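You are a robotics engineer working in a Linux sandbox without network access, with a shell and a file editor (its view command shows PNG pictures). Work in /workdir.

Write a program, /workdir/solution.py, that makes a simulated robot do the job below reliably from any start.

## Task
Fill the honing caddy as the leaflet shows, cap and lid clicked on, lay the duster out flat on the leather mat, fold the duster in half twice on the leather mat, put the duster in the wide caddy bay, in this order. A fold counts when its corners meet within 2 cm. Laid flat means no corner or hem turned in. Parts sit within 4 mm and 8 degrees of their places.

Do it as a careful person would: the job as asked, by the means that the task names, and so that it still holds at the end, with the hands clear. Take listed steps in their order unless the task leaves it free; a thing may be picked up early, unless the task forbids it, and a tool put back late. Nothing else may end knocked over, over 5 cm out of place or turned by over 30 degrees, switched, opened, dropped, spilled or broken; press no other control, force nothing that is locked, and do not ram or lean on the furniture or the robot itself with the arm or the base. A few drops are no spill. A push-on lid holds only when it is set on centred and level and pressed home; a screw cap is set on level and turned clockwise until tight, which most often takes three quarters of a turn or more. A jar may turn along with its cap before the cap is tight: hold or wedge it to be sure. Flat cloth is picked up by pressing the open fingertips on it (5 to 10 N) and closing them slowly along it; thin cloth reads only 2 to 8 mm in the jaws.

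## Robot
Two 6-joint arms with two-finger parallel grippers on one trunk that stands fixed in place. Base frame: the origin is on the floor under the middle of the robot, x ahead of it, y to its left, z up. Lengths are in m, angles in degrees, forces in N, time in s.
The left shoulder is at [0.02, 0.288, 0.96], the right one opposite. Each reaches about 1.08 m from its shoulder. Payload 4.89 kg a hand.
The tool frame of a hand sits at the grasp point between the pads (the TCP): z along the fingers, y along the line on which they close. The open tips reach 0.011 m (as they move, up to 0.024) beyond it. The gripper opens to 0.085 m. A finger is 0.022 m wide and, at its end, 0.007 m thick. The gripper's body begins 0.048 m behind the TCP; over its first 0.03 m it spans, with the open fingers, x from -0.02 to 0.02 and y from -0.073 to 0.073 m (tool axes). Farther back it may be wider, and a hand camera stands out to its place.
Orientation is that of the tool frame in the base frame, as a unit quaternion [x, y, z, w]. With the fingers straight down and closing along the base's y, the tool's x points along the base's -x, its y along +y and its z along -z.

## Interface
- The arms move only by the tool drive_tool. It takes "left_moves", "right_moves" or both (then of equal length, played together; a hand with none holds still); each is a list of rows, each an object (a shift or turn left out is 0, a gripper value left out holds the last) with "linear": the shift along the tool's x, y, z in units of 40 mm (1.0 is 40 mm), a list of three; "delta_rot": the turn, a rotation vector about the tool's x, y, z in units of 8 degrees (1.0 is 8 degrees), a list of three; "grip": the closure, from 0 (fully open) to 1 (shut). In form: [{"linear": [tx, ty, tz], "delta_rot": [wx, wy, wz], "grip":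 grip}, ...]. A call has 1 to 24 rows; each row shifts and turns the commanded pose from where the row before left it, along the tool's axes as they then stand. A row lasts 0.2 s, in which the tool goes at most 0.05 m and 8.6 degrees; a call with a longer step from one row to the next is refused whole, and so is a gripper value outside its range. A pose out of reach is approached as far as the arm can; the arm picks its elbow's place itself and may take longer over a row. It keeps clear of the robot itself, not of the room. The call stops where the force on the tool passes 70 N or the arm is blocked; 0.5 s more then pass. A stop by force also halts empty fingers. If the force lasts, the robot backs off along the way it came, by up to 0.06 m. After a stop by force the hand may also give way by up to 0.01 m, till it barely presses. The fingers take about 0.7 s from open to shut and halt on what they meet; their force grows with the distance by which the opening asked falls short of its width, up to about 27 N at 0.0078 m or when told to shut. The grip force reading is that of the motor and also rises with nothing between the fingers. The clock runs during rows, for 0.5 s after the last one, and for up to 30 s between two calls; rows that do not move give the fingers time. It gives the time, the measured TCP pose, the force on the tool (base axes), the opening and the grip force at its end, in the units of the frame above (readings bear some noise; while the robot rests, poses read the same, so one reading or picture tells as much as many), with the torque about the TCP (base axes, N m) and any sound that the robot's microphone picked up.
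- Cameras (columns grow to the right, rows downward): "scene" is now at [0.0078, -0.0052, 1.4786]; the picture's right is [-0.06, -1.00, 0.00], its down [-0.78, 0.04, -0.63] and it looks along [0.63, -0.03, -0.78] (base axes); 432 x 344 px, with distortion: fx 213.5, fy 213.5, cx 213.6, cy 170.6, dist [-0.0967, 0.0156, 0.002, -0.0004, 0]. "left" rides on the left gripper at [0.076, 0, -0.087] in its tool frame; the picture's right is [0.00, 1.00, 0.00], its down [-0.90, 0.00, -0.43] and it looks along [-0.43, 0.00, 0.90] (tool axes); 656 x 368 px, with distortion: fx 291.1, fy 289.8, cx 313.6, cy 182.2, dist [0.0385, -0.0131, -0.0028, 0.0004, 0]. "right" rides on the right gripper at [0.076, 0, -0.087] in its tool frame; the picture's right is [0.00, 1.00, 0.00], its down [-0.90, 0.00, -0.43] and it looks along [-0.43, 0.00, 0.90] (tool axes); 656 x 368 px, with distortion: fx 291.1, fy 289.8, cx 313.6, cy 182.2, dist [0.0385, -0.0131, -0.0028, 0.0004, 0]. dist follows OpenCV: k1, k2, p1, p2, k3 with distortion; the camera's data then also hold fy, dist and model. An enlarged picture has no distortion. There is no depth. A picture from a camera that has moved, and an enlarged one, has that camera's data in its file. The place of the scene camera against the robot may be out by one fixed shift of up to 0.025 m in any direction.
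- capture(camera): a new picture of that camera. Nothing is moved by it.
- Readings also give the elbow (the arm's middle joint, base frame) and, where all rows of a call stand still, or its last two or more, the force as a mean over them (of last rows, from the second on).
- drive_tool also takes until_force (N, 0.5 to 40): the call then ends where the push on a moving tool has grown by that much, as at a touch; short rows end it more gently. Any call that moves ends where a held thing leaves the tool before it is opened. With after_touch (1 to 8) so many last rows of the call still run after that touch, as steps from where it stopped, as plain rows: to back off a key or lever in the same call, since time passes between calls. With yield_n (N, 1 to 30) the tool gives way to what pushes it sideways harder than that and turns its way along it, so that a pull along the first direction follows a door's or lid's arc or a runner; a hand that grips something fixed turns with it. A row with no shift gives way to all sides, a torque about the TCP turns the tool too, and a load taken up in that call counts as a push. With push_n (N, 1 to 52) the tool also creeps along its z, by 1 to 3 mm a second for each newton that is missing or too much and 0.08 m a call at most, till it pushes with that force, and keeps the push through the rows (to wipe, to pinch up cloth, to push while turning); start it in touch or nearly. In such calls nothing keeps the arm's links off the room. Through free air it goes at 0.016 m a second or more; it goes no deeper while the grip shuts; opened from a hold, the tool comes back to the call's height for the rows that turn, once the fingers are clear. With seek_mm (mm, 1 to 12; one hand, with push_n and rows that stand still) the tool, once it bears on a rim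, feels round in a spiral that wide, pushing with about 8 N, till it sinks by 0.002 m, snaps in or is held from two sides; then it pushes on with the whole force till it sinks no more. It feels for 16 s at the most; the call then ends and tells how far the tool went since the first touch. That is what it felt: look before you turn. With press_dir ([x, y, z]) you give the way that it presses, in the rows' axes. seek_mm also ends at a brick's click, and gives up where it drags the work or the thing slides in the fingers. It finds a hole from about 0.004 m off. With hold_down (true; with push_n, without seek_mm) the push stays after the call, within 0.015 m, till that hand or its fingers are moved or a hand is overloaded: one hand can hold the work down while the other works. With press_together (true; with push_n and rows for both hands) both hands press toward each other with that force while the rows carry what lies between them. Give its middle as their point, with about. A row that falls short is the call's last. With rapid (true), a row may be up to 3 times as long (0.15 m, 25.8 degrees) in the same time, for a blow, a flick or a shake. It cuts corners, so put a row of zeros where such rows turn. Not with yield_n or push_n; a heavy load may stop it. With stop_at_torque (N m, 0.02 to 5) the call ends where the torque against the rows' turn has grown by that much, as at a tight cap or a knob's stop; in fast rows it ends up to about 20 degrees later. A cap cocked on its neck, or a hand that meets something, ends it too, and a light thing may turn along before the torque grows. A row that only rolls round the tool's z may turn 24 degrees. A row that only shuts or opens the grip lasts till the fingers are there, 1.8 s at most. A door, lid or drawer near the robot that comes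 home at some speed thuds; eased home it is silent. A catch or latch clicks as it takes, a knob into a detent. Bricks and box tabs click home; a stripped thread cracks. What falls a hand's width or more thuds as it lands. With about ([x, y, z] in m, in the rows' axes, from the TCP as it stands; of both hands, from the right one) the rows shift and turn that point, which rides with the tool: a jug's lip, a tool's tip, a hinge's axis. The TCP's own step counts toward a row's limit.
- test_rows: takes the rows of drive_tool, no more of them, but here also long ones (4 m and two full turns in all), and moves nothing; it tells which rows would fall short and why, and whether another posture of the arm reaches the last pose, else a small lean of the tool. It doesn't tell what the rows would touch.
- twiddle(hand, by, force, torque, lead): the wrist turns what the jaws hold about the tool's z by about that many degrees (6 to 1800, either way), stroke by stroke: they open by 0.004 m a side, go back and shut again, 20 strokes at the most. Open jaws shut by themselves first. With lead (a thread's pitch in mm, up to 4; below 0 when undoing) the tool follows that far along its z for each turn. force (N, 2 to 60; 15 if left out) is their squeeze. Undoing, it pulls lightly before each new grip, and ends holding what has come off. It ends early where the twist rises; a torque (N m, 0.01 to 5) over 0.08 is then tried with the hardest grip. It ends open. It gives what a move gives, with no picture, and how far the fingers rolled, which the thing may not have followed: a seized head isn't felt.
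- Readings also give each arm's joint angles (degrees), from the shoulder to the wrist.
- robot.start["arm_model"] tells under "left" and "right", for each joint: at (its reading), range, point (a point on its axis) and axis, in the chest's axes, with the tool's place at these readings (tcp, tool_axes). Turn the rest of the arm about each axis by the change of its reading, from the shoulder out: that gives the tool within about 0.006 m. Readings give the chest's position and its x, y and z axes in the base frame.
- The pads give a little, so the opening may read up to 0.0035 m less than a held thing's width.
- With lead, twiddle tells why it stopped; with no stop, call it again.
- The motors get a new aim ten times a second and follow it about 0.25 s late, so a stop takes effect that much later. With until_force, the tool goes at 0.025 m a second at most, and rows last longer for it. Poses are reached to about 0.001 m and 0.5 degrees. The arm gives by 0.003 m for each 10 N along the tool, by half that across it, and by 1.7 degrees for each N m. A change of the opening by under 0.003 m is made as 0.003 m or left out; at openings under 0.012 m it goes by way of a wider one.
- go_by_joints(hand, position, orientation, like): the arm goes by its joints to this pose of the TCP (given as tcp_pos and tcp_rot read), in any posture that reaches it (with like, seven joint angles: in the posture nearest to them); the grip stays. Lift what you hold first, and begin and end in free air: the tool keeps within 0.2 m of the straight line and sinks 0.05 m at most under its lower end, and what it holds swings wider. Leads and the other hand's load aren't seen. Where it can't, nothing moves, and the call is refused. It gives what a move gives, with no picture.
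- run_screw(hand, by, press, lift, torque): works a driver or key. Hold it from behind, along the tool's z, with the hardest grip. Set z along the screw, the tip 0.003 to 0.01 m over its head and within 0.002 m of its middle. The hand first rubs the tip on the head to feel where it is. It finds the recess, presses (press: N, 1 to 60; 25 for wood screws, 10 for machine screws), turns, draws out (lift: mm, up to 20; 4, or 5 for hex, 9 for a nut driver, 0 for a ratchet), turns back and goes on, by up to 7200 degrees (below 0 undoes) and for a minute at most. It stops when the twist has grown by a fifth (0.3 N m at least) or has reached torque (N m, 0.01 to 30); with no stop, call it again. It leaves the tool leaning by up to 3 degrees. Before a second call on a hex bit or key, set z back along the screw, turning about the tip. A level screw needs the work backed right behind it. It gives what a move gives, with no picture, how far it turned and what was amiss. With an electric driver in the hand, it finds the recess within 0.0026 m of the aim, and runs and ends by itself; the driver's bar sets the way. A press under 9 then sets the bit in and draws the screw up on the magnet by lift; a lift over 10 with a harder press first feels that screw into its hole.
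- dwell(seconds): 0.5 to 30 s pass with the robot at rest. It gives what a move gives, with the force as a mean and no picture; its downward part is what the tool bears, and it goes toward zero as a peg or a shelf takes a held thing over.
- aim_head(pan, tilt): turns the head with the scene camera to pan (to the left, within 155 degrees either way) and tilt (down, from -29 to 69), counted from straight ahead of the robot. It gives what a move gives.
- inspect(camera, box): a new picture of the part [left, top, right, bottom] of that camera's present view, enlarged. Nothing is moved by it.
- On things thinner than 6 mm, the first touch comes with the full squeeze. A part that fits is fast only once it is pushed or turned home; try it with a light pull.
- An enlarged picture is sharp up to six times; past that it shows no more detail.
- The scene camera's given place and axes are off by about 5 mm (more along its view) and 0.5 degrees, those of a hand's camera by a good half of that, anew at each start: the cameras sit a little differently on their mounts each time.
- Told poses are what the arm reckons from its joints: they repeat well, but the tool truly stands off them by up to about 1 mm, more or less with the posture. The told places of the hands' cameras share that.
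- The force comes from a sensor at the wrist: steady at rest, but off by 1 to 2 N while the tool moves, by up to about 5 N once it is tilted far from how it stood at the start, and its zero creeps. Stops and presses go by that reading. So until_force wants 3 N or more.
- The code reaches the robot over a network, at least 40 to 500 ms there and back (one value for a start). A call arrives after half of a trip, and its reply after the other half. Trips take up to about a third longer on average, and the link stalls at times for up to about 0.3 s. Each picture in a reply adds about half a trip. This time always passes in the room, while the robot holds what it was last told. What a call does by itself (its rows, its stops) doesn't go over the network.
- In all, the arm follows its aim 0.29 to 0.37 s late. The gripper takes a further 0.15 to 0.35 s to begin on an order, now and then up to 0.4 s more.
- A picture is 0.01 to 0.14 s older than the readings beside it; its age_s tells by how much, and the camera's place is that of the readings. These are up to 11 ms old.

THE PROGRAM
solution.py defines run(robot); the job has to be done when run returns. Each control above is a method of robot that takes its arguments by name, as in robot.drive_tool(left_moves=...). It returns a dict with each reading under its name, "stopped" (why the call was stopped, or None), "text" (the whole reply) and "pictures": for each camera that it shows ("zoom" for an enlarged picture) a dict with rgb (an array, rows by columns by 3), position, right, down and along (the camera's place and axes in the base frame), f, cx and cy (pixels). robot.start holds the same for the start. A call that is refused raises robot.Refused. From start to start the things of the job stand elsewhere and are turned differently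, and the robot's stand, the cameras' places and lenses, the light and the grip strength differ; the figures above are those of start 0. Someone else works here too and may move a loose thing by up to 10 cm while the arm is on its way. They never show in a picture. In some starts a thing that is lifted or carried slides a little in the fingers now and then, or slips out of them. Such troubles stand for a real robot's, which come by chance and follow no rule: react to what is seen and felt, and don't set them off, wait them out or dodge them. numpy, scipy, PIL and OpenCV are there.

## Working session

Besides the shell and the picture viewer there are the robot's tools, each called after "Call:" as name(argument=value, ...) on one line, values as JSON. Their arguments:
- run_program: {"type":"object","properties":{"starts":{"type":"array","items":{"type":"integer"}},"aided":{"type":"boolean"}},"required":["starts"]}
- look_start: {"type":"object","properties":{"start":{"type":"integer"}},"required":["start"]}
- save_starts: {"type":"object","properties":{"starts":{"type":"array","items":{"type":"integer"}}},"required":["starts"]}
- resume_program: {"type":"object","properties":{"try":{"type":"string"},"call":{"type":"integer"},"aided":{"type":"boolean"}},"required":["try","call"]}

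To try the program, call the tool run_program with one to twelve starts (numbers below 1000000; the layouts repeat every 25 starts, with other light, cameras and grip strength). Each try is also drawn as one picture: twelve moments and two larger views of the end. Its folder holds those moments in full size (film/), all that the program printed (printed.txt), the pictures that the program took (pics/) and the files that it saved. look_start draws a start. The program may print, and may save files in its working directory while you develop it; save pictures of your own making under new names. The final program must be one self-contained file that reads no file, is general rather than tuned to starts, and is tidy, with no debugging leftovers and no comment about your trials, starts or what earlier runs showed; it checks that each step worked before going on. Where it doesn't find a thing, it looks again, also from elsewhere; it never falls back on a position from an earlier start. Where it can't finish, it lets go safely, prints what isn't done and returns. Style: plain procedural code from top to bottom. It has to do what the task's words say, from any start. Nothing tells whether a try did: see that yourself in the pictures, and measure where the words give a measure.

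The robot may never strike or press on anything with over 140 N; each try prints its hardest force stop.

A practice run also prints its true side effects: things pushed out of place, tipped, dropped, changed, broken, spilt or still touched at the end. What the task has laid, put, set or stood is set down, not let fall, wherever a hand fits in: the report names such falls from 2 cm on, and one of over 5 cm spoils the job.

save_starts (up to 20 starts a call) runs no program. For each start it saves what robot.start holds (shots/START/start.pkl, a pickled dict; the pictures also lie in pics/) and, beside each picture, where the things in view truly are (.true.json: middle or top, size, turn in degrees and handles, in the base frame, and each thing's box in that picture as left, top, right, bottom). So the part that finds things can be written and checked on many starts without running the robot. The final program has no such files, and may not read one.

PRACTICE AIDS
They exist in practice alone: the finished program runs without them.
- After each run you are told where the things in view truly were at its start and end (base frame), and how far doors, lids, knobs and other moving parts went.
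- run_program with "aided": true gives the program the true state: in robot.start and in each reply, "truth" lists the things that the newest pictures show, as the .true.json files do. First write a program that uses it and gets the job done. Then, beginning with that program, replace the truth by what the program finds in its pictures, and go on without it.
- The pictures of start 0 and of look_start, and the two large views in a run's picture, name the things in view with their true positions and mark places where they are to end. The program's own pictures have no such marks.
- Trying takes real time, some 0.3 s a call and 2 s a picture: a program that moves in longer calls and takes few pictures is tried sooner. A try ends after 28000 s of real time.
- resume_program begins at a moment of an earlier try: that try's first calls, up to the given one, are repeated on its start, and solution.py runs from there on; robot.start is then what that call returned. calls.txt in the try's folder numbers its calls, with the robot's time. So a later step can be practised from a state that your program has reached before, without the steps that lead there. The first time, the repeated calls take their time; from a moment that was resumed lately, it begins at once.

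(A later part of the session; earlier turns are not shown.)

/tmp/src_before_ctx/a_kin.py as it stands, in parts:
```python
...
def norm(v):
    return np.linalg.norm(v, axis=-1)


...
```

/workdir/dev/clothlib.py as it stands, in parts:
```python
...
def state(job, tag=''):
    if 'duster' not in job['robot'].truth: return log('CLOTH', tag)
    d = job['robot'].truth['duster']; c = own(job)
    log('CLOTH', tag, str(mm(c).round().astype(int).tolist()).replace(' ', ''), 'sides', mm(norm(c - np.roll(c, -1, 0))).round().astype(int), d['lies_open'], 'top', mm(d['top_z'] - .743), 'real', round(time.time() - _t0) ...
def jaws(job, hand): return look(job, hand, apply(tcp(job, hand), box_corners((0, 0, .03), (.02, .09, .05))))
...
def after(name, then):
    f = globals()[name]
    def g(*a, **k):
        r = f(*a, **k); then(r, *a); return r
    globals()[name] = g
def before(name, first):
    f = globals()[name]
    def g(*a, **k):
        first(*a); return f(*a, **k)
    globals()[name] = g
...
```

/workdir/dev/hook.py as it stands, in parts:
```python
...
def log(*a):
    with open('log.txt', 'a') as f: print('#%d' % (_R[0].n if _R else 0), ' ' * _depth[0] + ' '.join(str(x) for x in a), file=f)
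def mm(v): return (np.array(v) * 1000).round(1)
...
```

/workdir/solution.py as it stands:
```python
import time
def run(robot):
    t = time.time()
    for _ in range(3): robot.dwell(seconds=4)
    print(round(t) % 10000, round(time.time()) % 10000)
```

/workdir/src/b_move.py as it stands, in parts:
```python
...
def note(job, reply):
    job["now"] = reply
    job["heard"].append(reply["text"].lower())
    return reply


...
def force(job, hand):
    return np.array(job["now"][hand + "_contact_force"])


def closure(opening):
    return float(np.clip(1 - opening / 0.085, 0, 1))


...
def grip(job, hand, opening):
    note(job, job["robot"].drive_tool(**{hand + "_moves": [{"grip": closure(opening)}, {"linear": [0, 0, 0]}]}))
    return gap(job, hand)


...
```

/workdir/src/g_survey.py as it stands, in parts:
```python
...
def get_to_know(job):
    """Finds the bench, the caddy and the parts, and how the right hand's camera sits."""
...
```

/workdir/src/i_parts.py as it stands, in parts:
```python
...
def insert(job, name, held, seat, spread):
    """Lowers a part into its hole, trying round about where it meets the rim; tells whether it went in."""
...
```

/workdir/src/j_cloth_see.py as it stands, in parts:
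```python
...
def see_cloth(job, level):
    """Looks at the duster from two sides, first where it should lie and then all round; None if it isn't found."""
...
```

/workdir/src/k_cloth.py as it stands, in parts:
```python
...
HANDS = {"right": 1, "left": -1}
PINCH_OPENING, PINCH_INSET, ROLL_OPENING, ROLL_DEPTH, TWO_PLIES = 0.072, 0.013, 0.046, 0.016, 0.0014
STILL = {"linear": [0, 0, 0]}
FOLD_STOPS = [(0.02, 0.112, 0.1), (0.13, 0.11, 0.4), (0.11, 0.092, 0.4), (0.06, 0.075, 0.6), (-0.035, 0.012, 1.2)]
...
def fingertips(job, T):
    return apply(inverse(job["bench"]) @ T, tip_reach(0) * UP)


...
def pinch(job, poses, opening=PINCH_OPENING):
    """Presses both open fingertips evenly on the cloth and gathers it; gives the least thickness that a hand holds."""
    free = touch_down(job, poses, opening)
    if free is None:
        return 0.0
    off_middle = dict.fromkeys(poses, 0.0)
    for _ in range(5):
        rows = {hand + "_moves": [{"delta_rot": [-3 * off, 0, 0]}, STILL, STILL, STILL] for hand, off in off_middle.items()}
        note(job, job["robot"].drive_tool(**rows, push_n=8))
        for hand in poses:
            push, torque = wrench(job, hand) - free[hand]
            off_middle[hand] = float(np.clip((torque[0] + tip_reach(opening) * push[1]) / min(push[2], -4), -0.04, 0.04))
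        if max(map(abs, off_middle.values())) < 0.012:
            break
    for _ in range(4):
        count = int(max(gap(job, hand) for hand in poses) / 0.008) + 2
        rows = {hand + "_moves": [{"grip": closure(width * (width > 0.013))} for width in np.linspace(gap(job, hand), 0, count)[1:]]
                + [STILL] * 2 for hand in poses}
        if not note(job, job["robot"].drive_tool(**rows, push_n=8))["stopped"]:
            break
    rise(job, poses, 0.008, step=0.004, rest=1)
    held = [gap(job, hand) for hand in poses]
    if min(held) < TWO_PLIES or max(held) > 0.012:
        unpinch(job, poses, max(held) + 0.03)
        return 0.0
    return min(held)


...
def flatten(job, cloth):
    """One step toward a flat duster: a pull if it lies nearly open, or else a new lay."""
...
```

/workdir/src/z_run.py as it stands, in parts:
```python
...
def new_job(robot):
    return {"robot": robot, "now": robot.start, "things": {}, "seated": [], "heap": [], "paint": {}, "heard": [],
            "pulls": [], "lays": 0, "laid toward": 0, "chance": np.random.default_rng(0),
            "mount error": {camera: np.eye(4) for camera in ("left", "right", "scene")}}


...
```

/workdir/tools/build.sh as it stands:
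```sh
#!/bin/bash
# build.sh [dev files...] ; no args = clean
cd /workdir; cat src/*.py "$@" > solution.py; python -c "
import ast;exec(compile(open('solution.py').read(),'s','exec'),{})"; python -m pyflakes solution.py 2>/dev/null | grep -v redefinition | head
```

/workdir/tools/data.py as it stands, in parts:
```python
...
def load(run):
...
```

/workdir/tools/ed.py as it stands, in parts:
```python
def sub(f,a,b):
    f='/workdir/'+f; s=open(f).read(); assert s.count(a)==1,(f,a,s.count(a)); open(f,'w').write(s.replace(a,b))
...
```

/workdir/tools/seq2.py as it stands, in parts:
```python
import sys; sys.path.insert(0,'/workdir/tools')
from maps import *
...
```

View /workdir/pics/m1.png

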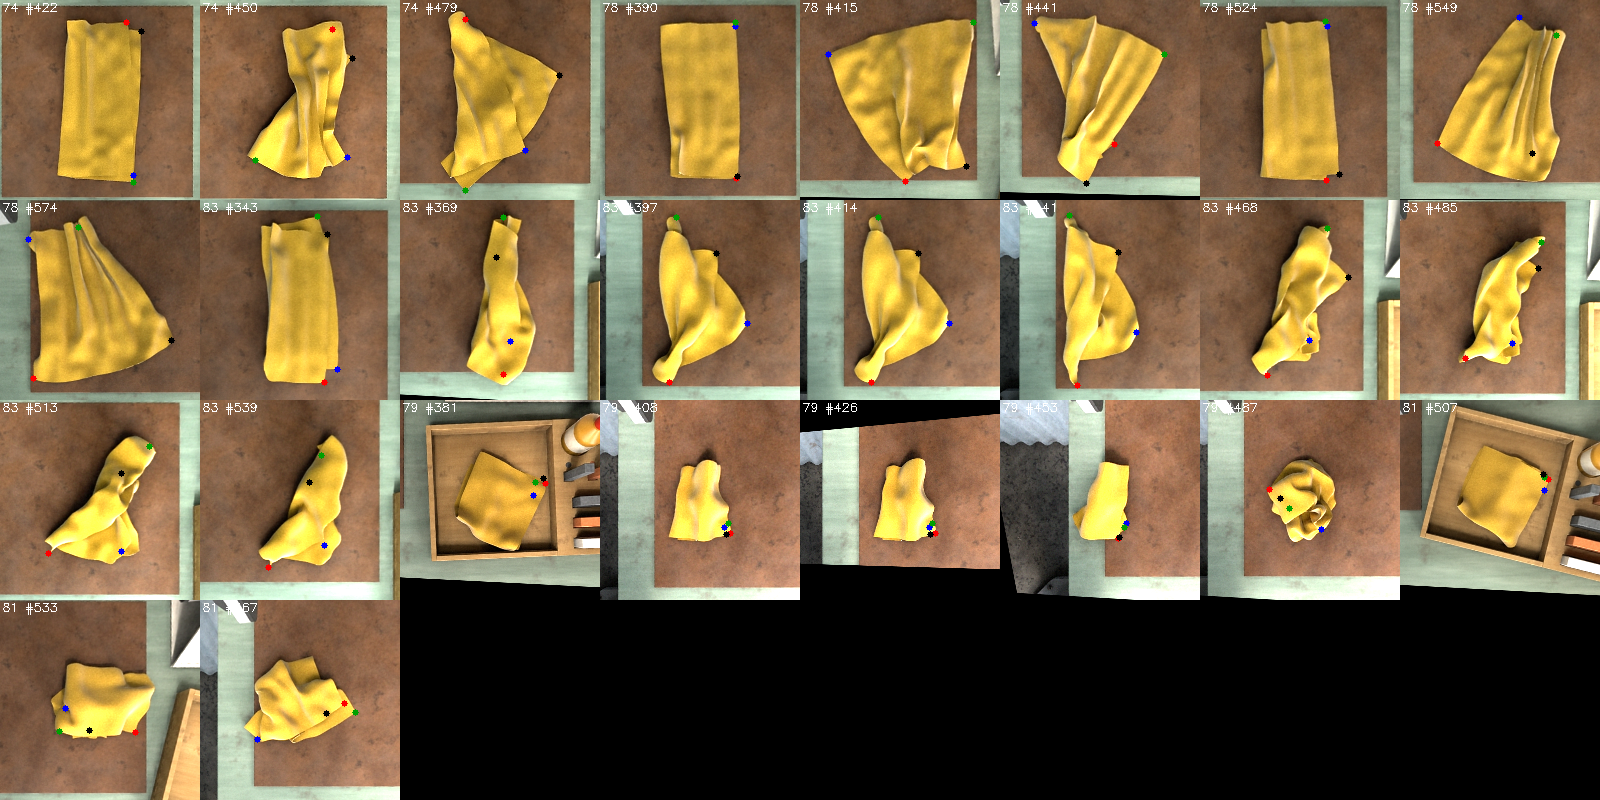

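```bash
cd /workdir
python - <<'E'
import pickle,glob
d={}
for f in glob.glob('/workdir/shots/*/start.pkl'):
    s=pickle.load(open(f,'rb')); d[int(f.split('/')[-2])]=[round(float(x),4) for x in [*s['left_tcp_pos'],*s['right_tcp_pos'],*s['pictures']['scene']['position']]]
open('/workdir/dev/which.py','w').write('\n_STARTS = %r\ndef which(robot):\n    s = robot.start; k = np.array([*s["left_tcp_pos"], *s["right_tcp_pos"], *s["pictures"]["scene"]["position"]]); return min(_STARTS, key=lambda n: norm(k - _STARTS[n]))\n'%d)
print(sorted(d))
E
cat > /tmp/e.py <<'E'
import sys; sys.path.insert(0,'/workdir/tools')
from ed import *
f='/workdir/src/k_cloth.py'
sub(f,'closure(width * (width > 0.013))}','closure(width if width > 0.013 else HOLD[0])}')
sub(f,'STILL = {','HOLD = [0.0]\nSTILL = {')
E
cat tools/ed.py; python /tmp/e.py
cat > dev/x2.py <<'E'

def experiment(robot):
    job = new_job(robot); n = which(robot); HOLD[0] = (.0025, .003, .0035, .004, .005, .006)[n % 6]; log('HOLD', n, HOLD[0])
    assert get_to_know(job)
    def show(tag):
        note(job, robot.dwell(seconds=.5)); now = job['now']; jaws(job, 'left'); jaws(job, 'right'); state(job, tag)
        log('GRIP', tag, *['%s g%.1f f%.1f F%s' % (h[0], 1000 * gap(job, h), now[h + '_grasp_force'], force(job, h) @ job['bench'][:3, :3]) for h in HANDS], 'spacing', mm(norm(fingertips(job, tcp(job, 'left')) - fingertips(job, tcp(job, 'right')))))
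    for h in HANDS: grip(job, h, HOLD[0])
    log('EMPTY', *['%s g%.1f f%.1f' % (h[0], 1000 * gap(job, h), job['now'][h + '_grasp_force']) for h in HANDS])
    after('pinch', lambda *a: show('pinched'))
    before('trail', lambda job, paths, step: step == .025 and show('stretched'))
    after('trail', lambda r, job, paths, step: step == .03 and show('lifted'))
    for k in range(3):
        cloth = see_cloth(job, .003)
        if k < 2: flatten(job, cloth)
E
tools/build.sh dev/hook.py dev/clothlib.py dev/which.py dev/x2.py
```

```text
[0, 1, 2, 3, 4, 5, 6, 7, 8, 9, 10, 11, 12, 13, 14, 15, 16, 17, 18, 19, 20, 21, 22, 23, 24, 25, 26, 27, 28, 29, 50, 51, 100, 101, 102, 103, 104, 105, 106, 107, 108, 109, 110, 111, 112, 113, 114, 115, 116, 117, 118, 119, 120, 121, 122, 123, 124, 125, 126, 127, 128, 129, 130, 131, 132, 133, 134, 135, 136, 137, 138, 139]
def sub(f,a,b):
    f='/workdir/'+f; s=open(f).read(); assert s.count(a)==1,(f,a,s.count(a)); open(f,'w').write(s.replace(a,b))
def between(f,a,b,new):
    f='/workdir/'+f; s=open(f).read(); i=s.index(a); j=s.index(b,i) if b else len(s); open(f,'w').write(s[:i]+new+s[j:])
Traceback (most recent call last):
  File "/tmp/e.py", line 4, in <module>
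    sub(f,'closure(width * (width > 0.013))}','closure(width if width > 0.013 else HOLD[0])}')
    ~~~^^^^^^^^^^^^^^^^^^^^^^^^^^^^^^^^^^^^^^^^^^^^^^^^^^^^^^^^^^^^^^^^^^^^^^^^^^^^^^^^^^^^^^^
  File "/workdir/tools/ed.py", line 2, in sub
    f='/workdir/'+f; s=open(f).read(); assert s.count(a)==1,(f,a,s.count(a)); open(f,'w').write(s.replace(a,b))
                       ~~~~^^^
FileNotFoundError: [Errno 2] No such file or directory: '/workdir//workdir/src/k_cloth.py'
```

Call:
run_program(starts=[102,103,104,105,106,107], aided=true)

```text
start 102: the program ran to its end; ended at 0 s after 0 calls; force stops 0; side effects: none; picture: runs/054_start102/film.png
truly, at the start (base frame, m): honing caddy middle [0.893, -0.218, 0.755], turned 134.0 degrees; coarse bench stone middle [0.785, -0.323, 0.761], turned -52.0 degrees; coarse slip stone middle [0.838, -0.469, 0.746], turned 0.0 degrees; medium bench stone middle [0.552, -0.223, 0.761], turned -42.0 degrees; medium slip stone middle [0.759, -0.384, 0.746], turned 0.0 degrees; fine bench stone middle [0.711, -0.392, 0.761], turned -48.0 degrees; fine slip stone middle [0.647, -0.116, 0.746], turned 45.0 degrees; brass wire brush middle [0.976, -0.434, 0.746], turned -125.0 degrees; honing oil bottle middle [1.073, -0.441, 0.79], turned 107.0 degrees; polishing paste pot middle [1.023, -0.535, 0.764], turned -127.0 degrees; nozzle cap middle [0.58, -0.086, 0.754], turned 7.0 degrees; paste pot lid middle [0.683, -0.234, 0.746], turned -64.0 degrees; duster middle [0.473, -0.036, 0.758], its own corners [[0.577, -0.062, 0.754], [0.516, -0.1, 0.75], [0.368, 0.012, 0.741], [0.538, 0.022, 0.741]], 35% lying open; leather mat top [0.686, 0.127, 0.743], turned -45.0 degrees; wide caddy bay top [0.944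, -0.271, 0.748], turned 134.0 degrees
truly, at the end (base frame, m): honing caddy middle [0.893, -0.218, 0.755], turned 134.0 degrees; coarse bench stone middle [0.785, -0.323, 0.761], turned -52.0 degrees; coarse slip stone middle [0.838, -0.469, 0.746], turned 0.0 degrees; medium bench stone middle [0.552, -0.223, 0.761], turned -42.0 degrees; medium slip stone middle [0.759, -0.384, 0.746], turned 0.0 degrees; fine bench stone middle [0.711, -0.392, 0.761], turned -48.0 degrees; fine slip stone middle [0.647, -0.116, 0.746], turned 45.0 degrees; brass wire brush middle [0.976, -0.434, 0.746], turned -125.0 degrees; honing oil bottle middle [1.073, -0.441, 0.79], turned 107.0 degrees; polishing paste pot middle [1.023, -0.535, 0.764], turned -127.0 degrees; nozzle cap middle [0.58, -0.086, 0.754], turned 7.0 degrees; paste pot lid middle [0.683, -0.234, 0.746], turned -64.0 degrees; duster middle [0.473, -0.036, 0.758], its own corners [[0.577, -0.062, 0.754], [0.516, -0.1, 0.75], [0.368, 0.012, 0.741], [0.538, 0.022, 0.741]], 35% lying open; leather mat top [0.686, 0.127, 0.743], turned -45.0 degrees; wide caddy bay top [0.944, -0.271, 0.748], turned 134.0 degrees
Traceback (most recent call last):
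  File "solution.py", line 2039, in run
    try: (globals().get('experiment') or _run)(robot)
         ~~~~~~~~~~~~~~~~~~~~~~~~~~~~~~~~~~~~~^^^^^^^
  File "solution.py", line 2079, in experiment
    job = new_job(robot); n = which(robot); HOLD[0] = (.0025, .003, .0035, .004, .005, .006)[n % 6]; log('HOLD', n, HOLD[0])
                                            ^^^^
NameError: name 'HOLD' is not defined

calls 0 real 0 cpu 1

start 103: the program ran to its end; ended at 0 s after 0 calls; force stops 0; side effects: none; picture: runs/054_start103/film.png
truly, at the start (base frame, m): honing caddy middle [0.903, -0.193, 0.755], turned -47.0 degrees; coarse bench stone middle [0.779, -0.276, 0.761], turned -46.0 degrees; coarse slip stone middle [0.855, -0.391, 0.746], turned 0.0 degrees; medium bench stone middle [0.69, -0.197, 0.761], turned -41.0 degrees; medium slip stone middle [0.752, -0.324, 0.746], turned -135.0 degrees; fine bench stone middle [0.873, -0.358, 0.761], turned -46.0 degrees; fine slip stone middle [0.663, -0.233, 0.746], turned 0.0 degrees; brass wire brush middle [0.96, -0.434, 0.746], turned -139.0 degrees; honing oil bottle middle [1.024, -0.452, 0.79], turned 156.0 degrees; polishing paste pot middle [1.1, -0.368, 0.764], turned -112.0 degrees; nozzle cap middle [0.669, -0.046, 0.754], turned -24.0 degrees; paste pot lid middle [0.584, -0.115, 0.746], turned -23.0 degrees; duster middle [0.492, 0.023, 0.754], its own corners [[0.6, -0.018, 0.749], [0.553, -0.046, 0.744], [0.377, 0.07, 0.741], [0.547, 0.117, 0.741]], 41% lying open; leather mat top [0.721, 0.162, 0.743], turned -45.0 degrees; wide caddy bay top [0.853, -0.139, 0.748], turned -47.0 degrees
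truly, at the end (base frame, m): honing caddy middle [0.903, -0.193, 0.755], turned -47.0 degrees; coarse bench stone middle [0.779, -0.276, 0.761], turned -46.0 degrees; coarse slip stone middle [0.855, -0.391, 0.746], turned 0.0 degrees; medium bench stone middle [0.69, -0.197, 0.761], turned -41.0 degrees; medium slip stone middle [0.752, -0.324, 0.746], turned -135.0 degrees; fine bench stone middle [0.873, -0.358, 0.761], turned -46.0 degrees; fine slip stone middle [0.663, -0.233, 0.746], turned 0.0 degrees; brass wire brush middle [0.96, -0.434, 0.746], turned -139.0 degrees; honing oil bottle middle [1.024, -0.452, 0.79], turned 156.0 degrees; polishing paste pot middle [1.1, -0.368, 0.764], turned -112.0 degrees; nozzle cap middle [0.669, -0.046, 0.754], turned -24.0 degrees; paste pot lid middle [0.584, -0.115, 0.746], turned -23.0 degrees; duster middle [0.492, 0.023, 0.754], its own corners [[0.6, -0.018, 0.749], [0.553, -0.046, 0.744], [0.377, 0.07, 0.741], [0.547, 0.117, 0.741]], 41% lying open; leather mat top [0.721, 0.162, 0.743], turned -45.0 degrees; wide caddy bay top [0.853, -0.139, 0.748], turned -47.0 degrees
Traceback (most recent call last):
  File "solution.py", line 2039, in run
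    try: (globals().get('experiment') or _run)(robot)
         ~~~~~~~~~~~~~~~~~~~~~~~~~~~~~~~~~~~~~^^^^^^^
  File "solution.py", line 2079, in experiment
    job = new_job(robot); n = which(robot); HOLD[0] = (.0025, .003, .0035, .004, .005, .006)[n % 6]; log('HOLD', n, HOLD[0])
                                            ^^^^
NameError: name 'HOLD' is not defined

calls 0 real 0 cpu 1

start 104: the program ran to its end; ended at 0 s after 0 calls; force stops 0; side effects: none; picture: runs/054_start104/film.png
truly, at the start (base frame, m): honing caddy middle [0.825, -0.261, 0.755], turned -42.0 degrees; coarse bench stone middle [0.746, -0.381, 0.761], turned -38.0 degrees; coarse slip stone middle [0.807, -0.495, 0.746], turned -135.0 degrees; medium bench stone middle [0.622, -0.268, 0.761], turned -38.0 degrees; medium slip stone middle [0.707, -0.426, 0.746], turned 0.0 degrees; fine bench stone middle [1.006, -0.478, 0.761], turned -74.0 degrees; fine slip stone middle [0.564, -0.292, 0.746], turned -135.0 degrees; brass wire brush middle [0.905, -0.529, 0.746], turned -145.0 degrees; honing oil bottle middle [1.024, -0.37, 0.79], turned -45.0 degrees; polishing paste pot middle [1.096, -0.403, 0.764], turned -76.0 degrees; nozzle cap middle [0.583, -0.111, 0.754], turned -167.0 degrees; paste pot lid middle [0.495, -0.175, 0.746], turned -115.0 degrees; duster middle [0.407, -0.077, 0.755], its own corners [[0.514, -0.102, 0.752], [0.467, -0.132, 0.746], [0.295, -0.036, 0.741], [0.454, 0.014, 0.741]], 39% lying open; leather mat top [0.651, 0.092, 0.743], turned -45.0 degrees; wide caddy bay top [0.771, -0.211, 0.748], turned -42.0 degrees
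truly, at the end (base frame, m): honing caddy middle [0.825, -0.261, 0.755], turned -42.0 degrees; coarse bench stone middle [0.746, -0.381, 0.761], turned -38.0 degrees; coarse slip stone middle [0.807, -0.495, 0.746], turned -135.0 degrees; medium bench stone middle [0.622, -0.268, 0.761], turned -38.0 degrees; medium slip stone middle [0.707, -0.426, 0.746], turned 0.0 degrees; fine bench stone middle [1.006, -0.478, 0.761], turned -74.0 degrees; fine slip stone middle [0.564, -0.292, 0.746], turned -135.0 degrees; brass wire brush middle [0.905, -0.529, 0.746], turned -145.0 degrees; honing oil bottle middle [1.024, -0.37, 0.79], turned -45.0 degrees; polishing paste pot middle [1.096, -0.403, 0.764], turned -76.0 degrees; nozzle cap middle [0.583, -0.111, 0.754], turned -167.0 degrees; paste pot lid middle [0.495, -0.175, 0.746], turned -115.0 degrees; duster middle [0.407, -0.077, 0.755], its own corners [[0.514, -0.102, 0.752], [0.467, -0.132, 0.746], [0.295, -0.036, 0.741], [0.454, 0.014, 0.741]], 39% lying open; leather mat top [0.651, 0.092, 0.743], turned -45.0 degrees; wide caddy bay top [0.771, -0.211, 0.748], turned -42.0 degrees
Traceback (most recent call last):
  File "solution.py", line 2039, in run
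    try: (globals().get('experiment') or _run)(robot)
         ~~~~~~~~~~~~~~~~~~~~~~~~~~~~~~~~~~~~~^^^^^^^
  File "solution.py", line 2079, in experiment
    job = new_job(robot); n = which(robot); HOLD[0] = (.0025, .003, .0035, .004, .005, .006)[n % 6]; log('HOLD', n, HOLD[0])
                                            ^^^^
NameError: name 'HOLD' is not defined

calls 0 real 0 cpu 1

start 105: the program ran to its end; ended at 0 s after 0 calls; force stops 0; side effects: none; picture: runs/054_start105/film.png
truly, at the start (base frame, m): honing caddy middle [0.891, -0.177, 0.755], turned -45.0 degrees; coarse bench stone middle [0.6, -0.198, 0.761], turned -45.0 degrees; coarse slip stone middle [0.853, -0.433, 0.746], turned -135.0 degrees; medium bench stone middle [0.735, -0.227, 0.761], turned -35.0 degrees; medium slip stone middle [0.747, -0.297, 0.746], turned -135.0 degrees; fine bench stone middle [0.855, -0.341, 0.761], turned 148.0 degrees; fine slip stone middle [0.667, -0.216, 0.746], turned 0.0 degrees; brass wire brush middle [0.987, -0.439, 0.746], turned -137.0 degrees; honing oil bottle middle [1.122, -0.276, 0.79], turned 79.0 degrees; polishing paste pot middle [1.053, -0.34, 0.764], turned 85.0 degrees; nozzle cap middle [0.64, -0.042, 0.754], turned 143.0 degrees; paste pot lid middle [0.579, -0.082, 0.746], turned 148.0 degrees; duster middle [0.474, 0.017, 0.757], its own corners [[0.582, -0.002, 0.752], [0.532, -0.042, 0.741], [0.353, 0.046, 0.741], [0.514, 0.104, 0.741]], 35% lying open; leather mat top [0.721, 0.162, 0.743], turned -45.0 degrees; wide caddy bay top [0.839, -0.125, 0.748], turned -45.0 degrees
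truly, at the end (base frame, m): honing caddy middle [0.891, -0.177, 0.755], turned -45.0 degrees; coarse bench stone middle [0.6, -0.198, 0.761], turned -45.0 degrees; coarse slip stone middle [0.853, -0.433, 0.746], turned -135.0 degrees; medium bench stone middle [0.735, -0.227, 0.761], turned -35.0 degrees; medium slip stone middle [0.747, -0.297, 0.746], turned -135.0 degrees; fine bench stone middle [0.855, -0.341, 0.761], turned 148.0 degrees; fine slip stone middle [0.667, -0.216, 0.746], turned 0.0 degrees; brass wire brush middle [0.987, -0.439, 0.746], turned -137.0 degrees; honing oil bottle middle [1.122, -0.276, 0.79], turned 79.0 degrees; polishing paste pot middle [1.053, -0.34, 0.764], turned 85.0 degrees; nozzle cap middle [0.64, -0.042, 0.754], turned 143.0 degrees; paste pot lid middle [0.579, -0.082, 0.746], turned 148.0 degrees; duster middle [0.474, 0.017, 0.757], its own corners [[0.582, -0.002, 0.752], [0.532, -0.042, 0.741], [0.353, 0.046, 0.741], [0.514, 0.104, 0.741]], 35% lying open; leather mat top [0.721, 0.162, 0.743], turned -45.0 degrees; wide caddy bay top [0.839, -0.125, 0.748], turned -45.0 degrees
Traceback (most recent call last):
  File "solution.py", line 2039, in run
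    try: (globals().get('experiment') or _run)(robot)
         ~~~~~~~~~~~~~~~~~~~~~~~~~~~~~~~~~~~~~^^^^^^^
  File "solution.py", line 2079, in experiment
    job = new_job(robot); n = which(robot); HOLD[0] = (.0025, .003, .0035, .004, .005, .006)[n % 6]; log('HOLD', n, HOLD[0])
                                            ^^^^
NameError: name 'HOLD' is not defined

calls 0 real 0 cpu 1

start 106: the program ran to its end; ended at 0 s after 0 calls; force stops 0; side effects: none; picture: runs/054_start106/film.png
truly, at the start (base frame, m): honing caddy middle [0.94, -0.266, 0.755], turned -42.0 degrees; coarse bench stone middle [0.849, -0.389, 0.761], turned -62.0 degrees; coarse slip stone middle [0.885, -0.526, 0.746], turned 0.0 degrees; medium bench stone middle [0.744, -0.276, 0.761], turned -53.0 degrees; medium slip stone middle [0.776, -0.383, 0.746], turned 0.0 degrees; fine bench stone middle [0.935, -0.498, 0.761], turned -47.0 degrees; fine slip stone middle [0.701, -0.308, 0.746], turned 0.0 degrees; brass wire brush middle [0.988, -0.559, 0.746], turned -131.0 degrees; honing oil bottle middle [1.109, -0.476, 0.79], turned -30.0 degrees; polishing paste pot middle [1.033, -0.595, 0.764], turned 10.0 degrees; nozzle cap middle [0.637, -0.275, 0.754], turned 168.0 degrees; paste pot lid middle [0.649, -0.204, 0.746], turned -51.0 degrees; duster middle [0.521, -0.101, 0.753], its own corners [[0.63, -0.142, 0.75], [0.582, -0.171, 0.741], [0.42, -0.059, 0.741], [0.558, 0.022, 0.741]], 46% lying open; leather mat top [0.757, 0.056, 0.743], turned -45.0 degrees; wide caddy bay top [0.885, -0.216, 0.748], turned -42.0 degrees
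truly, at the end (base frame, m): honing caddy middle [0.94, -0.266, 0.755], turned -42.0 degrees; coarse bench stone middle [0.849, -0.389, 0.761], turned -62.0 degrees; coarse slip stone middle [0.885, -0.526, 0.746], turned 0.0 degrees; medium bench stone middle [0.744, -0.276, 0.761], turned -53.0 degrees; medium slip stone middle [0.776, -0.383, 0.746], turned 0.0 degrees; fine bench stone middle [0.935, -0.498, 0.761], turned -47.0 degrees; fine slip stone middle [0.701, -0.308, 0.746], turned 0.0 degrees; brass wire brush middle [0.988, -0.559, 0.746], turned -131.0 degrees; honing oil bottle middle [1.109, -0.476, 0.79], turned -30.0 degrees; polishing paste pot middle [1.033, -0.595, 0.764], turned 10.0 degrees; nozzle cap middle [0.637, -0.275, 0.754], turned 168.0 degrees; paste pot lid middle [0.649, -0.204, 0.746], turned -51.0 degrees; duster middle [0.521, -0.101, 0.753], its own corners [[0.63, -0.142, 0.75], [0.582, -0.171, 0.741], [0.42, -0.059, 0.741], [0.558, 0.022, 0.741]], 46% lying open; leather mat top [0.757, 0.056, 0.743], turned -45.0 degrees; wide caddy bay top [0.885, -0.216, 0.748], turned -42.0 degrees
Traceback (most recent call last):
  File "solution.py", line 2039, in run
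    try: (globals().get('experiment') or _run)(robot)
         ~~~~~~~~~~~~~~~~~~~~~~~~~~~~~~~~~~~~~^^^^^^^
  File "solution.py", line 2079, in experiment
    job = new_job(robot); n = which(robot); HOLD[0] = (.0025, .003, .0035, .004, .005, .006)[n % 6]; log('HOLD', n, HOLD[0])
                                            ^^^^
NameError: name 'HOLD' is not defined

calls 0 real 0 cpu 1

start 107: the program ran to its end; ended at 0 s after 0 calls; force stops 0; side effects: none; picture: runs/054_start107/film.png
truly, at the start (base frame, m): honing caddy middle [0.82, -0.248, 0.755], turned -45.0 degrees; coarse bench stone middle [0.715, -0.364, 0.761], turned 139.0 degrees; coarse slip stone middle [0.827, -0.453, 0.746], turned 0.0 degrees; medium bench stone middle [0.625, -0.253, 0.761], turned -45.0 degrees; medium slip stone middle [0.675, -0.413, 0.746], turned 0.0 degrees; fine bench stone middle [1.03, -0.47, 0.761], turned -110.0 degrees; fine slip stone middle [0.581, -0.275, 0.746], turned -135.0 degrees; brass wire brush middle [0.964, -0.428, 0.746], turned -114.0 degrees; honing oil bottle middle [0.928, -0.566, 0.79], turned 1.0 degrees; polishing paste pot middle [1.078, -0.358, 0.764], turned 71.0 degrees; nozzle cap middle [0.489, -0.133, 0.754], turned 66.0 degrees; paste pot lid middle [0.564, -0.153, 0.746], turned -6.0 degrees; duster middle [0.391, -0.041, 0.755], its own corners [[0.502, -0.069, 0.749], [0.451, -0.095, 0.743], [0.271, -0.013, 0.741], [0.428, 0.066, 0.741]], 42% lying open; leather mat top [0.651, 0.092, 0.743], turned -45.0 degrees; wide caddy bay top [0.768, -0.196, 0.748], turned -45.0 degrees
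truly, at the end (base frame, m): honing caddy middle [0.82, -0.248, 0.755], turned -45.0 degrees; coarse bench stone middle [0.715, -0.364, 0.761], turned 139.0 degrees; coarse slip stone middle [0.827, -0.453, 0.746], turned 0.0 degrees; medium bench stone middle [0.625, -0.253, 0.761], turned -45.0 degrees; medium slip stone middle [0.675, -0.413, 0.746], turned 0.0 degrees; fine bench stone middle [1.03, -0.47, 0.761], turned -110.0 degrees; fine slip stone middle [0.581, -0.275, 0.746], turned -135.0 degrees; brass wire brush middle [0.964, -0.428, 0.746], turned -114.0 degrees; honing oil bottle middle [0.928, -0.566, 0.79], turned 1.0 degrees; polishing paste pot middle [1.078, -0.358, 0.764], turned 71.0 degrees; nozzle cap middle [0.489, -0.133, 0.754], turned 66.0 degrees; paste pot lid middle [0.564, -0.153, 0.746], turned -6.0 degrees; duster middle [0.391, -0.041, 0.755], its own corners [[0.502, -0.069, 0.749], [0.451, -0.095, 0.743], [0.271, -0.013, 0.741], [0.428, 0.066, 0.741]], 42% lying open; leather mat top [0.651, 0.092, 0.743], turned -45.0 degrees; wide caddy bay top [0.768, -0.196, 0.748], turned -45.0 degrees
Traceback (most recent call last):
  File "solution.py", line 2039, in run
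    try: (globals().get('experiment') or _run)(robot)
         ~~~~~~~~~~~~~~~~~~~~~~~~~~~~~~~~~~~~~^^^^^^^
  File "solution.py", line 2079, in experiment
    job = new_job(robot); n = which(robot); HOLD[0] = (.0025, .003, .0035, .004, .005, .006)[n % 6]; log('HOLD', n, HOLD[0])
                                            ^^^^
NameError: name 'HOLD' is not defined

calls 0 real 0 cpu 1
```

```bash
cd /workdir; for s in runs/054*; do echo $s; grep -E 'HOLD|EMPTY|GRIP|SEEN|left the tool|CLOTH (lif|str)' $s/log.txt | sed -E 's/\[\[.*\]\] sides \[[^]]*\]//; s/XY.*//; s/ real.*//' | cut -c1-150; done
```

```text
runs/054_start102
    job = new_job(robot); n = which(robot); HOLD[0] = (.0025, .003, .0035, .004, .005, .006)[n % 6]; log('HOLD', n, HOLD[0])
NameError: name 'HOLD' is not defined
runs/054_start103
    job = new_job(robot); n = which(robot); HOLD[0] = (.0025, .003, .0035, .004, .005, .006)[n % 6]; log('HOLD', n, HOLD[0])
NameError: name 'HOLD' is not defined
runs/054_start104
    job = new_job(robot); n = which(robot); HOLD[0] = (.0025, .003, .0035, .004, .005, .006)[n % 6]; log('HOLD', n, HOLD[0])
NameError: name 'HOLD' is not defined
runs/054_start105
    job = new_job(robot); n = which(robot); HOLD[0] = (.0025, .003, .0035, .004, .005, .006)[n % 6]; log('HOLD', n, HOLD[0])
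NameError: name 'HOLD' is not defined
runs/054_start106
    job = new_job(robot); n = which(robot); HOLD[0] = (.0025, .003, .0035, .004, .005, .006)[n % 6]; log('HOLD', n, HOLD[0])
NameError: name 'HOLD' is not defined
runs/054_start107
    job = new_job(robot); n = which(robot); HOLD[0] = (.0025, .003, .0035, .004, .005, .006)[n % 6]; log('HOLD', n, HOLD[0])
NameError: name 'HOLD' is not defined
```

```bash
cd /workdir; sed -i "s#f='/workdir/src/k_cloth.py'#f='src/k_cloth.py'#" /tmp/e.py; python /tmp/e.py
cat > tools/names.py <<'E'
import ast,builtins,sys
# undefined and unused top-level names of solution.py
s=open('/workdir/solution.py').read(); t=ast.parse(s)
bound={n.id for n in ast.walk(t) if isinstance(n,ast.Name) and not isinstance(n.ctx,ast.Load)}|{n.name for n in ast.walk(t) if isinstance(n,(ast.FunctionDef,ast.ClassDef,ast.ExceptHandler))}|{n.arg for n in ast.walk(t) if isinstance(n,ast.arg)}|{(n.asname or n.name).split('.')[0] for n in ast.walk(t) if isinstance(n,ast.alias)}
used={n.id for n in ast.walk(t) if isinstance(n,ast.Name) and isinstance(n.ctx,ast.Load)}
print('undefined',sorted(used-bound-set(dir(builtins))),'unused',sorted(x for x in bound-used if x and x!='_'))
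E
sed -i 's#python -m pyflakes.*#python tools/names.py#' tools/build.sh
tools/build.sh dev/hook.py dev/clothlib.py dev/which.py dev/x2.py; grep -n HOLD solution.py | cut -c1-120
```

```text
undefined ['SNAP'] unused ['U', 'V', '__getattr__', '__init__', 'experiment', 'optimize', 'resumed', 'see']
1532:HOLD = [0.0]
1634:        rows = {hand + "_moves": [{"grip": closure(width if width > 0.013 else HOLD[0])} for width in np.linspace(g
2080:    job = new_job(robot); n = which(robot); HOLD[0] = (.0025, .003, .0035, .004, .005, .006)[n % 6]; log('HOLD', n,
2085:    for h in HANDS: grip(job, h, HOLD[0])
```

Call:
run_program(starts=[102,103,105,106,107], aided=true)

```text
start 102: the program ran to its end; ended at 206 s after 98 calls; force stops 0; side effects: none; picture: runs/055_start102/film.png
truly, at the start (base frame, m): honing caddy middle [0.893, -0.218, 0.755], turned 134.0 degrees; coarse bench stone middle [0.785, -0.323, 0.761], turned -52.0 degrees; coarse slip stone middle [0.838, -0.469, 0.746], turned 0.0 degrees; medium bench stone middle [0.552, -0.223, 0.761], turned -42.0 degrees; medium slip stone middle [0.759, -0.384, 0.746], turned 0.0 degrees; fine bench stone middle [0.711, -0.392, 0.761], turned -48.0 degrees; fine slip stone middle [0.647, -0.116, 0.746], turned 45.0 degrees; brass wire brush middle [0.976, -0.434, 0.746], turned -125.0 degrees; honing oil bottle middle [1.073, -0.441, 0.79], turned 107.0 degrees; polishing paste pot middle [1.023, -0.535, 0.764], turned -127.0 degrees; nozzle cap middle [0.58, -0.086, 0.754], turned 7.0 degrees; paste pot lid middle [0.683, -0.234, 0.746], turned -64.0 degrees; duster middle [0.473, -0.036, 0.758], its own corners [[0.577, -0.062, 0.754], [0.516, -0.1, 0.75], [0.368, 0.012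, 0.741], [0.538, 0.022, 0.741]], 35% lying open; leather mat top [0.686, 0.127, 0.743], turned -45.0 degrees; wide caddy bay top [0.944, -0.271, 0.748], turned 134.0 degrees
truly, at the end (base frame, m): honing caddy middle [0.893, -0.218, 0.755], turned 134.0 degrees; coarse bench stone middle [0.785, -0.323, 0.761], turned -52.0 degrees; coarse slip stone middle [0.838, -0.469, 0.746], turned 0.0 degrees; medium bench stone middle [0.552, -0.223, 0.761], turned -42.0 degrees; medium slip stone middle [0.759, -0.384, 0.746], turned 0.0 degrees; fine bench stone middle [0.711, -0.392, 0.761], turned -48.0 degrees; fine slip stone middle [0.647, -0.116, 0.746], turned 45.0 degrees; brass wire brush middle [0.976, -0.434, 0.746], turned -125.0 degrees; polishing paste pot middle [1.023, -0.535, 0.764], turned -127.0 degrees; nozzle cap middle [0.58, -0.086, 0.754], turned 7.0 degrees; paste pot lid middle [0.683, -0.234, 0.746], turned -64.0 degrees; duster middle [0.657, 0.128, 0.747], its own corners [[0.641, -0.037, 0.754], [0.504, 0.138, 0.744], [0.667, 0.292, 0.744], [0.826, 0.12, 0.744]], 87% lying open; leather mat top [0.686, 0.127, 0.743], turned -45.0 degrees; wide caddy bay top [0.944, -0.271, 0.748], turned 134.0 degrees
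calls 98 real 677 cpu 12

start 103: the program ran to its end; ended at 174 s after 97 calls; force stops 0; side effects: none; picture: runs/055_start103/film.png
truly, at the start (base frame, m): honing caddy middle [0.903, -0.193, 0.755], turned -47.0 degrees; coarse bench stone middle [0.779, -0.276, 0.761], turned -46.0 degrees; coarse slip stone middle [0.855, -0.391, 0.746], turned 0.0 degrees; medium bench stone middle [0.69, -0.197, 0.761], turned -41.0 degrees; medium slip stone middle [0.752, -0.324, 0.746], turned -135.0 degrees; fine bench stone middle [0.873, -0.358, 0.761], turned -46.0 degrees; fine slip stone middle [0.663, -0.233, 0.746], turned 0.0 degrees; brass wire brush middle [0.96, -0.434, 0.746], turned -139.0 degrees; honing oil bottle middle [1.024, -0.452, 0.79], turned 156.0 degrees; polishing paste pot middle [1.1, -0.368, 0.764], turned -112.0 degrees; nozzle cap middle [0.669, -0.046, 0.754], turned -24.0 degrees; paste pot lid middle [0.584, -0.115, 0.746], turned -23.0 degrees; duster middle [0.492, 0.023, 0.754], its own corners [[0.6, -0.018, 0.749], [0.553, -0.046, 0.744], [0.377, 0.07, 0.741], [0.547, 0.117, 0.741]], 41% lying open; leather mat top [0.721, 0.162, 0.743], turned -45.0 degrees; wide caddy bay top [0.853, -0.139, 0.748], turned -47.0 degrees
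truly, at the end (base frame, m): honing caddy middle [0.903, -0.193, 0.755], turned -47.0 degrees; coarse bench stone middle [0.779, -0.276, 0.761], turned -46.0 degrees; coarse slip stone middle [0.855, -0.391, 0.746], turned 0.0 degrees; medium bench stone middle [0.69, -0.197, 0.761], turned -41.0 degrees; medium slip stone middle [0.752, -0.324, 0.746], turned -135.0 degrees; fine bench stone middle [0.873, -0.358, 0.761], turned -46.0 degrees; fine slip stone middle [0.663, -0.233, 0.746], turned 0.0 degrees; brass wire brush middle [0.96, -0.434, 0.746], turned -139.0 degrees; honing oil bottle middle [1.024, -0.452, 0.79], turned 156.0 degrees; polishing paste pot middle [1.1, -0.368, 0.764], turned -112.0 degrees; nozzle cap middle [0.669, -0.046, 0.754], turned -24.0 degrees; paste pot lid middle [0.584, -0.115, 0.746], turned -23.0 degrees; duster middle [0.733, 0.13, 0.746], its own corners [[0.566, 0.142, 0.744], [0.739, 0.285, 0.754], [0.904, 0.121, 0.744], [0.731, -0.033, 0.745]], 91% lying open; leather mat top [0.721, 0.162, 0.743], turned -45.0 degrees; wide caddy bay top [0.853, -0.139, 0.748], turned -47.0 degrees
calls 97 real 673 cpu 11

start 105: the program ran to its end; ended at 203 s after 96 calls; force stops 0; side effects: none; picture: runs/055_start105/film.png
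truly, at the start (base frame, m): honing caddy middle [0.891, -0.177, 0.755], turned -45.0 degrees; coarse bench stone middle [0.6, -0.198, 0.761], turned -45.0 degrees; coarse slip stone middle [0.853, -0.433, 0.746], turned -135.0 degrees; medium bench stone middle [0.735, -0.227, 0.761], turned -35.0 degrees; medium slip stone middle [0.747, -0.297, 0.746], turned -135.0 degrees; fine bench stone middle [0.855, -0.341, 0.761], turned 148.0 degrees; fine slip stone middle [0.667, -0.216, 0.746], turned 0.0 degrees; brass wire brush middle [0.987, -0.439, 0.746], turned -137.0 degrees; honing oil bottle middle [1.122, -0.276, 0.79], turned 79.0 degrees; polishing paste pot middle [1.053, -0.34, 0.764], turned 85.0 degrees; nozzle cap middle [0.64, -0.042, 0.754], turned 143.0 degrees; paste pot lid middle [0.579, -0.082, 0.746], turned 148.0 degrees; duster middle [0.474, 0.017, 0.757], its own corners [[0.582, -0.002, 0.752], [0.532, -0.042, 0.741], [0.353, 0.046, 0.741], [0.514, 0.104, 0.741]], 35% lying open; leather mat top [0.721, 0.162, 0.743], turned -45.0 degrees; wide caddy bay top [0.839, -0.125, 0.748], turned -45.0 degrees
truly, at the end (base frame, m): honing caddy middle [0.891, -0.177, 0.755], turned -45.0 degrees; coarse bench stone middle [0.6, -0.198, 0.761], turned -45.0 degrees; medium bench stone middle [0.735, -0.227, 0.761], turned -35.0 degrees; medium slip stone middle [0.747, -0.297, 0.746], turned -135.0 degrees; fine bench stone middle [0.855, -0.341, 0.761], turned 148.0 degrees; fine slip stone middle [0.667, -0.216, 0.746], turned 0.0 degrees; brass wire brush middle [0.987, -0.439, 0.746], turned -137.0 degrees; honing oil bottle middle [1.122, -0.276, 0.79], turned 79.0 degrees; polishing paste pot middle [1.053, -0.34, 0.764], turned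 85.0 degrees; nozzle cap middle [0.64, -0.042, 0.754], turned 143.0 degrees; paste pot lid middle [0.579, -0.082, 0.746], turned 148.0 degrees; duster middle [0.727, 0.171, 0.752], its own corners [[0.788, 0.118, 0.747], [0.691, 0.284, 0.751], [0.789, 0.189, 0.744], [0.776, 0.13, 0.748]], 42% lying open; leather mat top [0.721, 0.162, 0.743], turned -45.0 degrees; wide caddy bay top [0.839, -0.125, 0.748], turned -45.0 degrees
calls 96 real 663 cpu 11

start 106: the program ran to its end; ended at 138 s after 86 calls; force stops 0; side effects: none; picture: runs/055_start106/film.png
truly, at the start (base frame, m): honing caddy middle [0.94, -0.266, 0.755], turned -42.0 degrees; coarse bench stone middle [0.849, -0.389, 0.761], turned -62.0 degrees; coarse slip stone middle [0.885, -0.526, 0.746], turned 0.0 degrees; medium bench stone middle [0.744, -0.276, 0.761], turned -53.0 degrees; medium slip stone middle [0.776, -0.383, 0.746], turned 0.0 degrees; fine bench stone middle [0.935, -0.498, 0.761], turned -47.0 degrees; fine slip stone middle [0.701, -0.308, 0.746], turned 0.0 degrees; brass wire brush middle [0.988, -0.559, 0.746], turned -131.0 degrees; honing oil bottle middle [1.109, -0.476, 0.79], turned -30.0 degrees; polishing paste pot middle [1.033, -0.595, 0.764], turned 10.0 degrees; nozzle cap middle [0.637, -0.275, 0.754], turned 168.0 degrees; paste pot lid middle [0.649, -0.204, 0.746], turned -51.0 degrees; duster middle [0.521, -0.101, 0.753], its own corners [[0.63, -0.142, 0.75], [0.582, -0.171, 0.741], [0.42, -0.059, 0.741], [0.558, 0.022, 0.741]], 46% lying open; leather mat top [0.757, 0.056, 0.743], turned -45.0 degrees; wide caddy bay top [0.885, -0.216, 0.748], turned -42.0 degrees
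truly, at the end (base frame, m): honing caddy middle [0.94, -0.266, 0.755], turned -42.0 degrees; coarse bench stone middle [0.849, -0.389, 0.761], turned -62.0 degrees; coarse slip stone middle [0.885, -0.526, 0.746], turned 0.0 degrees; medium bench stone middle [0.744, -0.276, 0.761], turned -53.0 degrees; medium slip stone middle [0.776, -0.383, 0.746], turned 0.0 degrees; fine bench stone middle [0.935, -0.498, 0.761], turned -47.0 degrees; fine slip stone middle [0.701, -0.308, 0.746], turned 0.0 degrees; brass wire brush middle [0.988, -0.559, 0.746], turned -131.0 degrees; honing oil bottle middle [1.109, -0.476, 0.79], turned -30.0 degrees; polishing paste pot middle [1.033, -0.595, 0.764], turned 10.0 degrees; nozzle cap middle [0.637, -0.275, 0.754], turned 168.0 degrees; paste pot lid middle [0.649, -0.204, 0.746], turned -51.0 degrees; duster middle [0.708, -0.021, 0.754], its own corners [[0.727, -0.01, 0.744], [0.769, -0.028, 0.791], [0.587, 0.022, 0.744], [0.749, -0.047, 0.745]], 32% lying open; leather mat top [0.757, 0.056, 0.743], turned -45.0 degrees; wide caddy bay top [0.885, -0.216, 0.748], turned -42.0 degrees
calls 86 real 468 cpu 10

start 107: the program ran to its end; ended at 198 s after 93 calls; force stops 0; side effects: none; picture: runs/055_start107/film.png
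truly, at the start (base frame, m): honing caddy middle [0.82, -0.248, 0.755], turned -45.0 degrees; coarse bench stone middle [0.715, -0.364, 0.761], turned 139.0 degrees; coarse slip stone middle [0.827, -0.453, 0.746], turned 0.0 degrees; medium bench stone middle [0.625, -0.253, 0.761], turned -45.0 degrees; medium slip stone middle [0.675, -0.413, 0.746], turned 0.0 degrees; fine bench stone middle [1.03, -0.47, 0.761], turned -110.0 degrees; fine slip stone middle [0.581, -0.275, 0.746], turned -135.0 degrees; brass wire brush middle [0.964, -0.428, 0.746], turned -114.0 degrees; honing oil bottle middle [0.928, -0.566, 0.79], turned 1.0 degrees; polishing paste pot middle [1.078, -0.358, 0.764], turned 71.0 degrees; nozzle cap middle [0.489, -0.133, 0.754], turned 66.0 degrees; paste pot lid middle [0.564, -0.153, 0.746], turned -6.0 degrees; duster middle [0.391, -0.041, 0.755], its own corners [[0.502, -0.069, 0.749], [0.451, -0.095, 0.743], [0.271, -0.013, 0.741], [0.428, 0.066, 0.741]], 42% lying open; leather mat top [0.651, 0.092, 0.743], turned -45.0 degrees; wide caddy bay top [0.768, -0.196, 0.748], turned -45.0 degrees
truly, at the end (base frame, m): honing caddy middle [0.82, -0.248, 0.755], turned -45.0 degrees; coarse slip stone middle [0.827, -0.453, 0.746], turned 0.0 degrees; medium bench stone middle [0.625, -0.253, 0.761], turned -45.0 degrees; fine bench stone middle [1.03, -0.47, 0.761], turned -110.0 degrees; fine slip stone middle [0.581, -0.275, 0.746], turned -135.0 degrees; brass wire brush middle [0.964, -0.428, 0.746], turned -114.0 degrees; polishing paste pot middle [1.078, -0.358, 0.764], turned 71.0 degrees; paste pot lid middle [0.564, -0.153, 0.746], turned -6.0 degrees; duster middle [0.597, -0.019, 0.756], its own corners [[0.608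, 0.078, 0.744], [0.633, -0.086, 0.743], [0.472, 0.024, 0.741], [0.644, -0.041, 0.748]], 33% lying open; leather mat top [0.651, 0.092, 0.743], turned -45.0 degrees; wide caddy bay top [0.768, -0.196, 0.748], turned -45.0 degrees
calls 93 real 687 cpu 11
```

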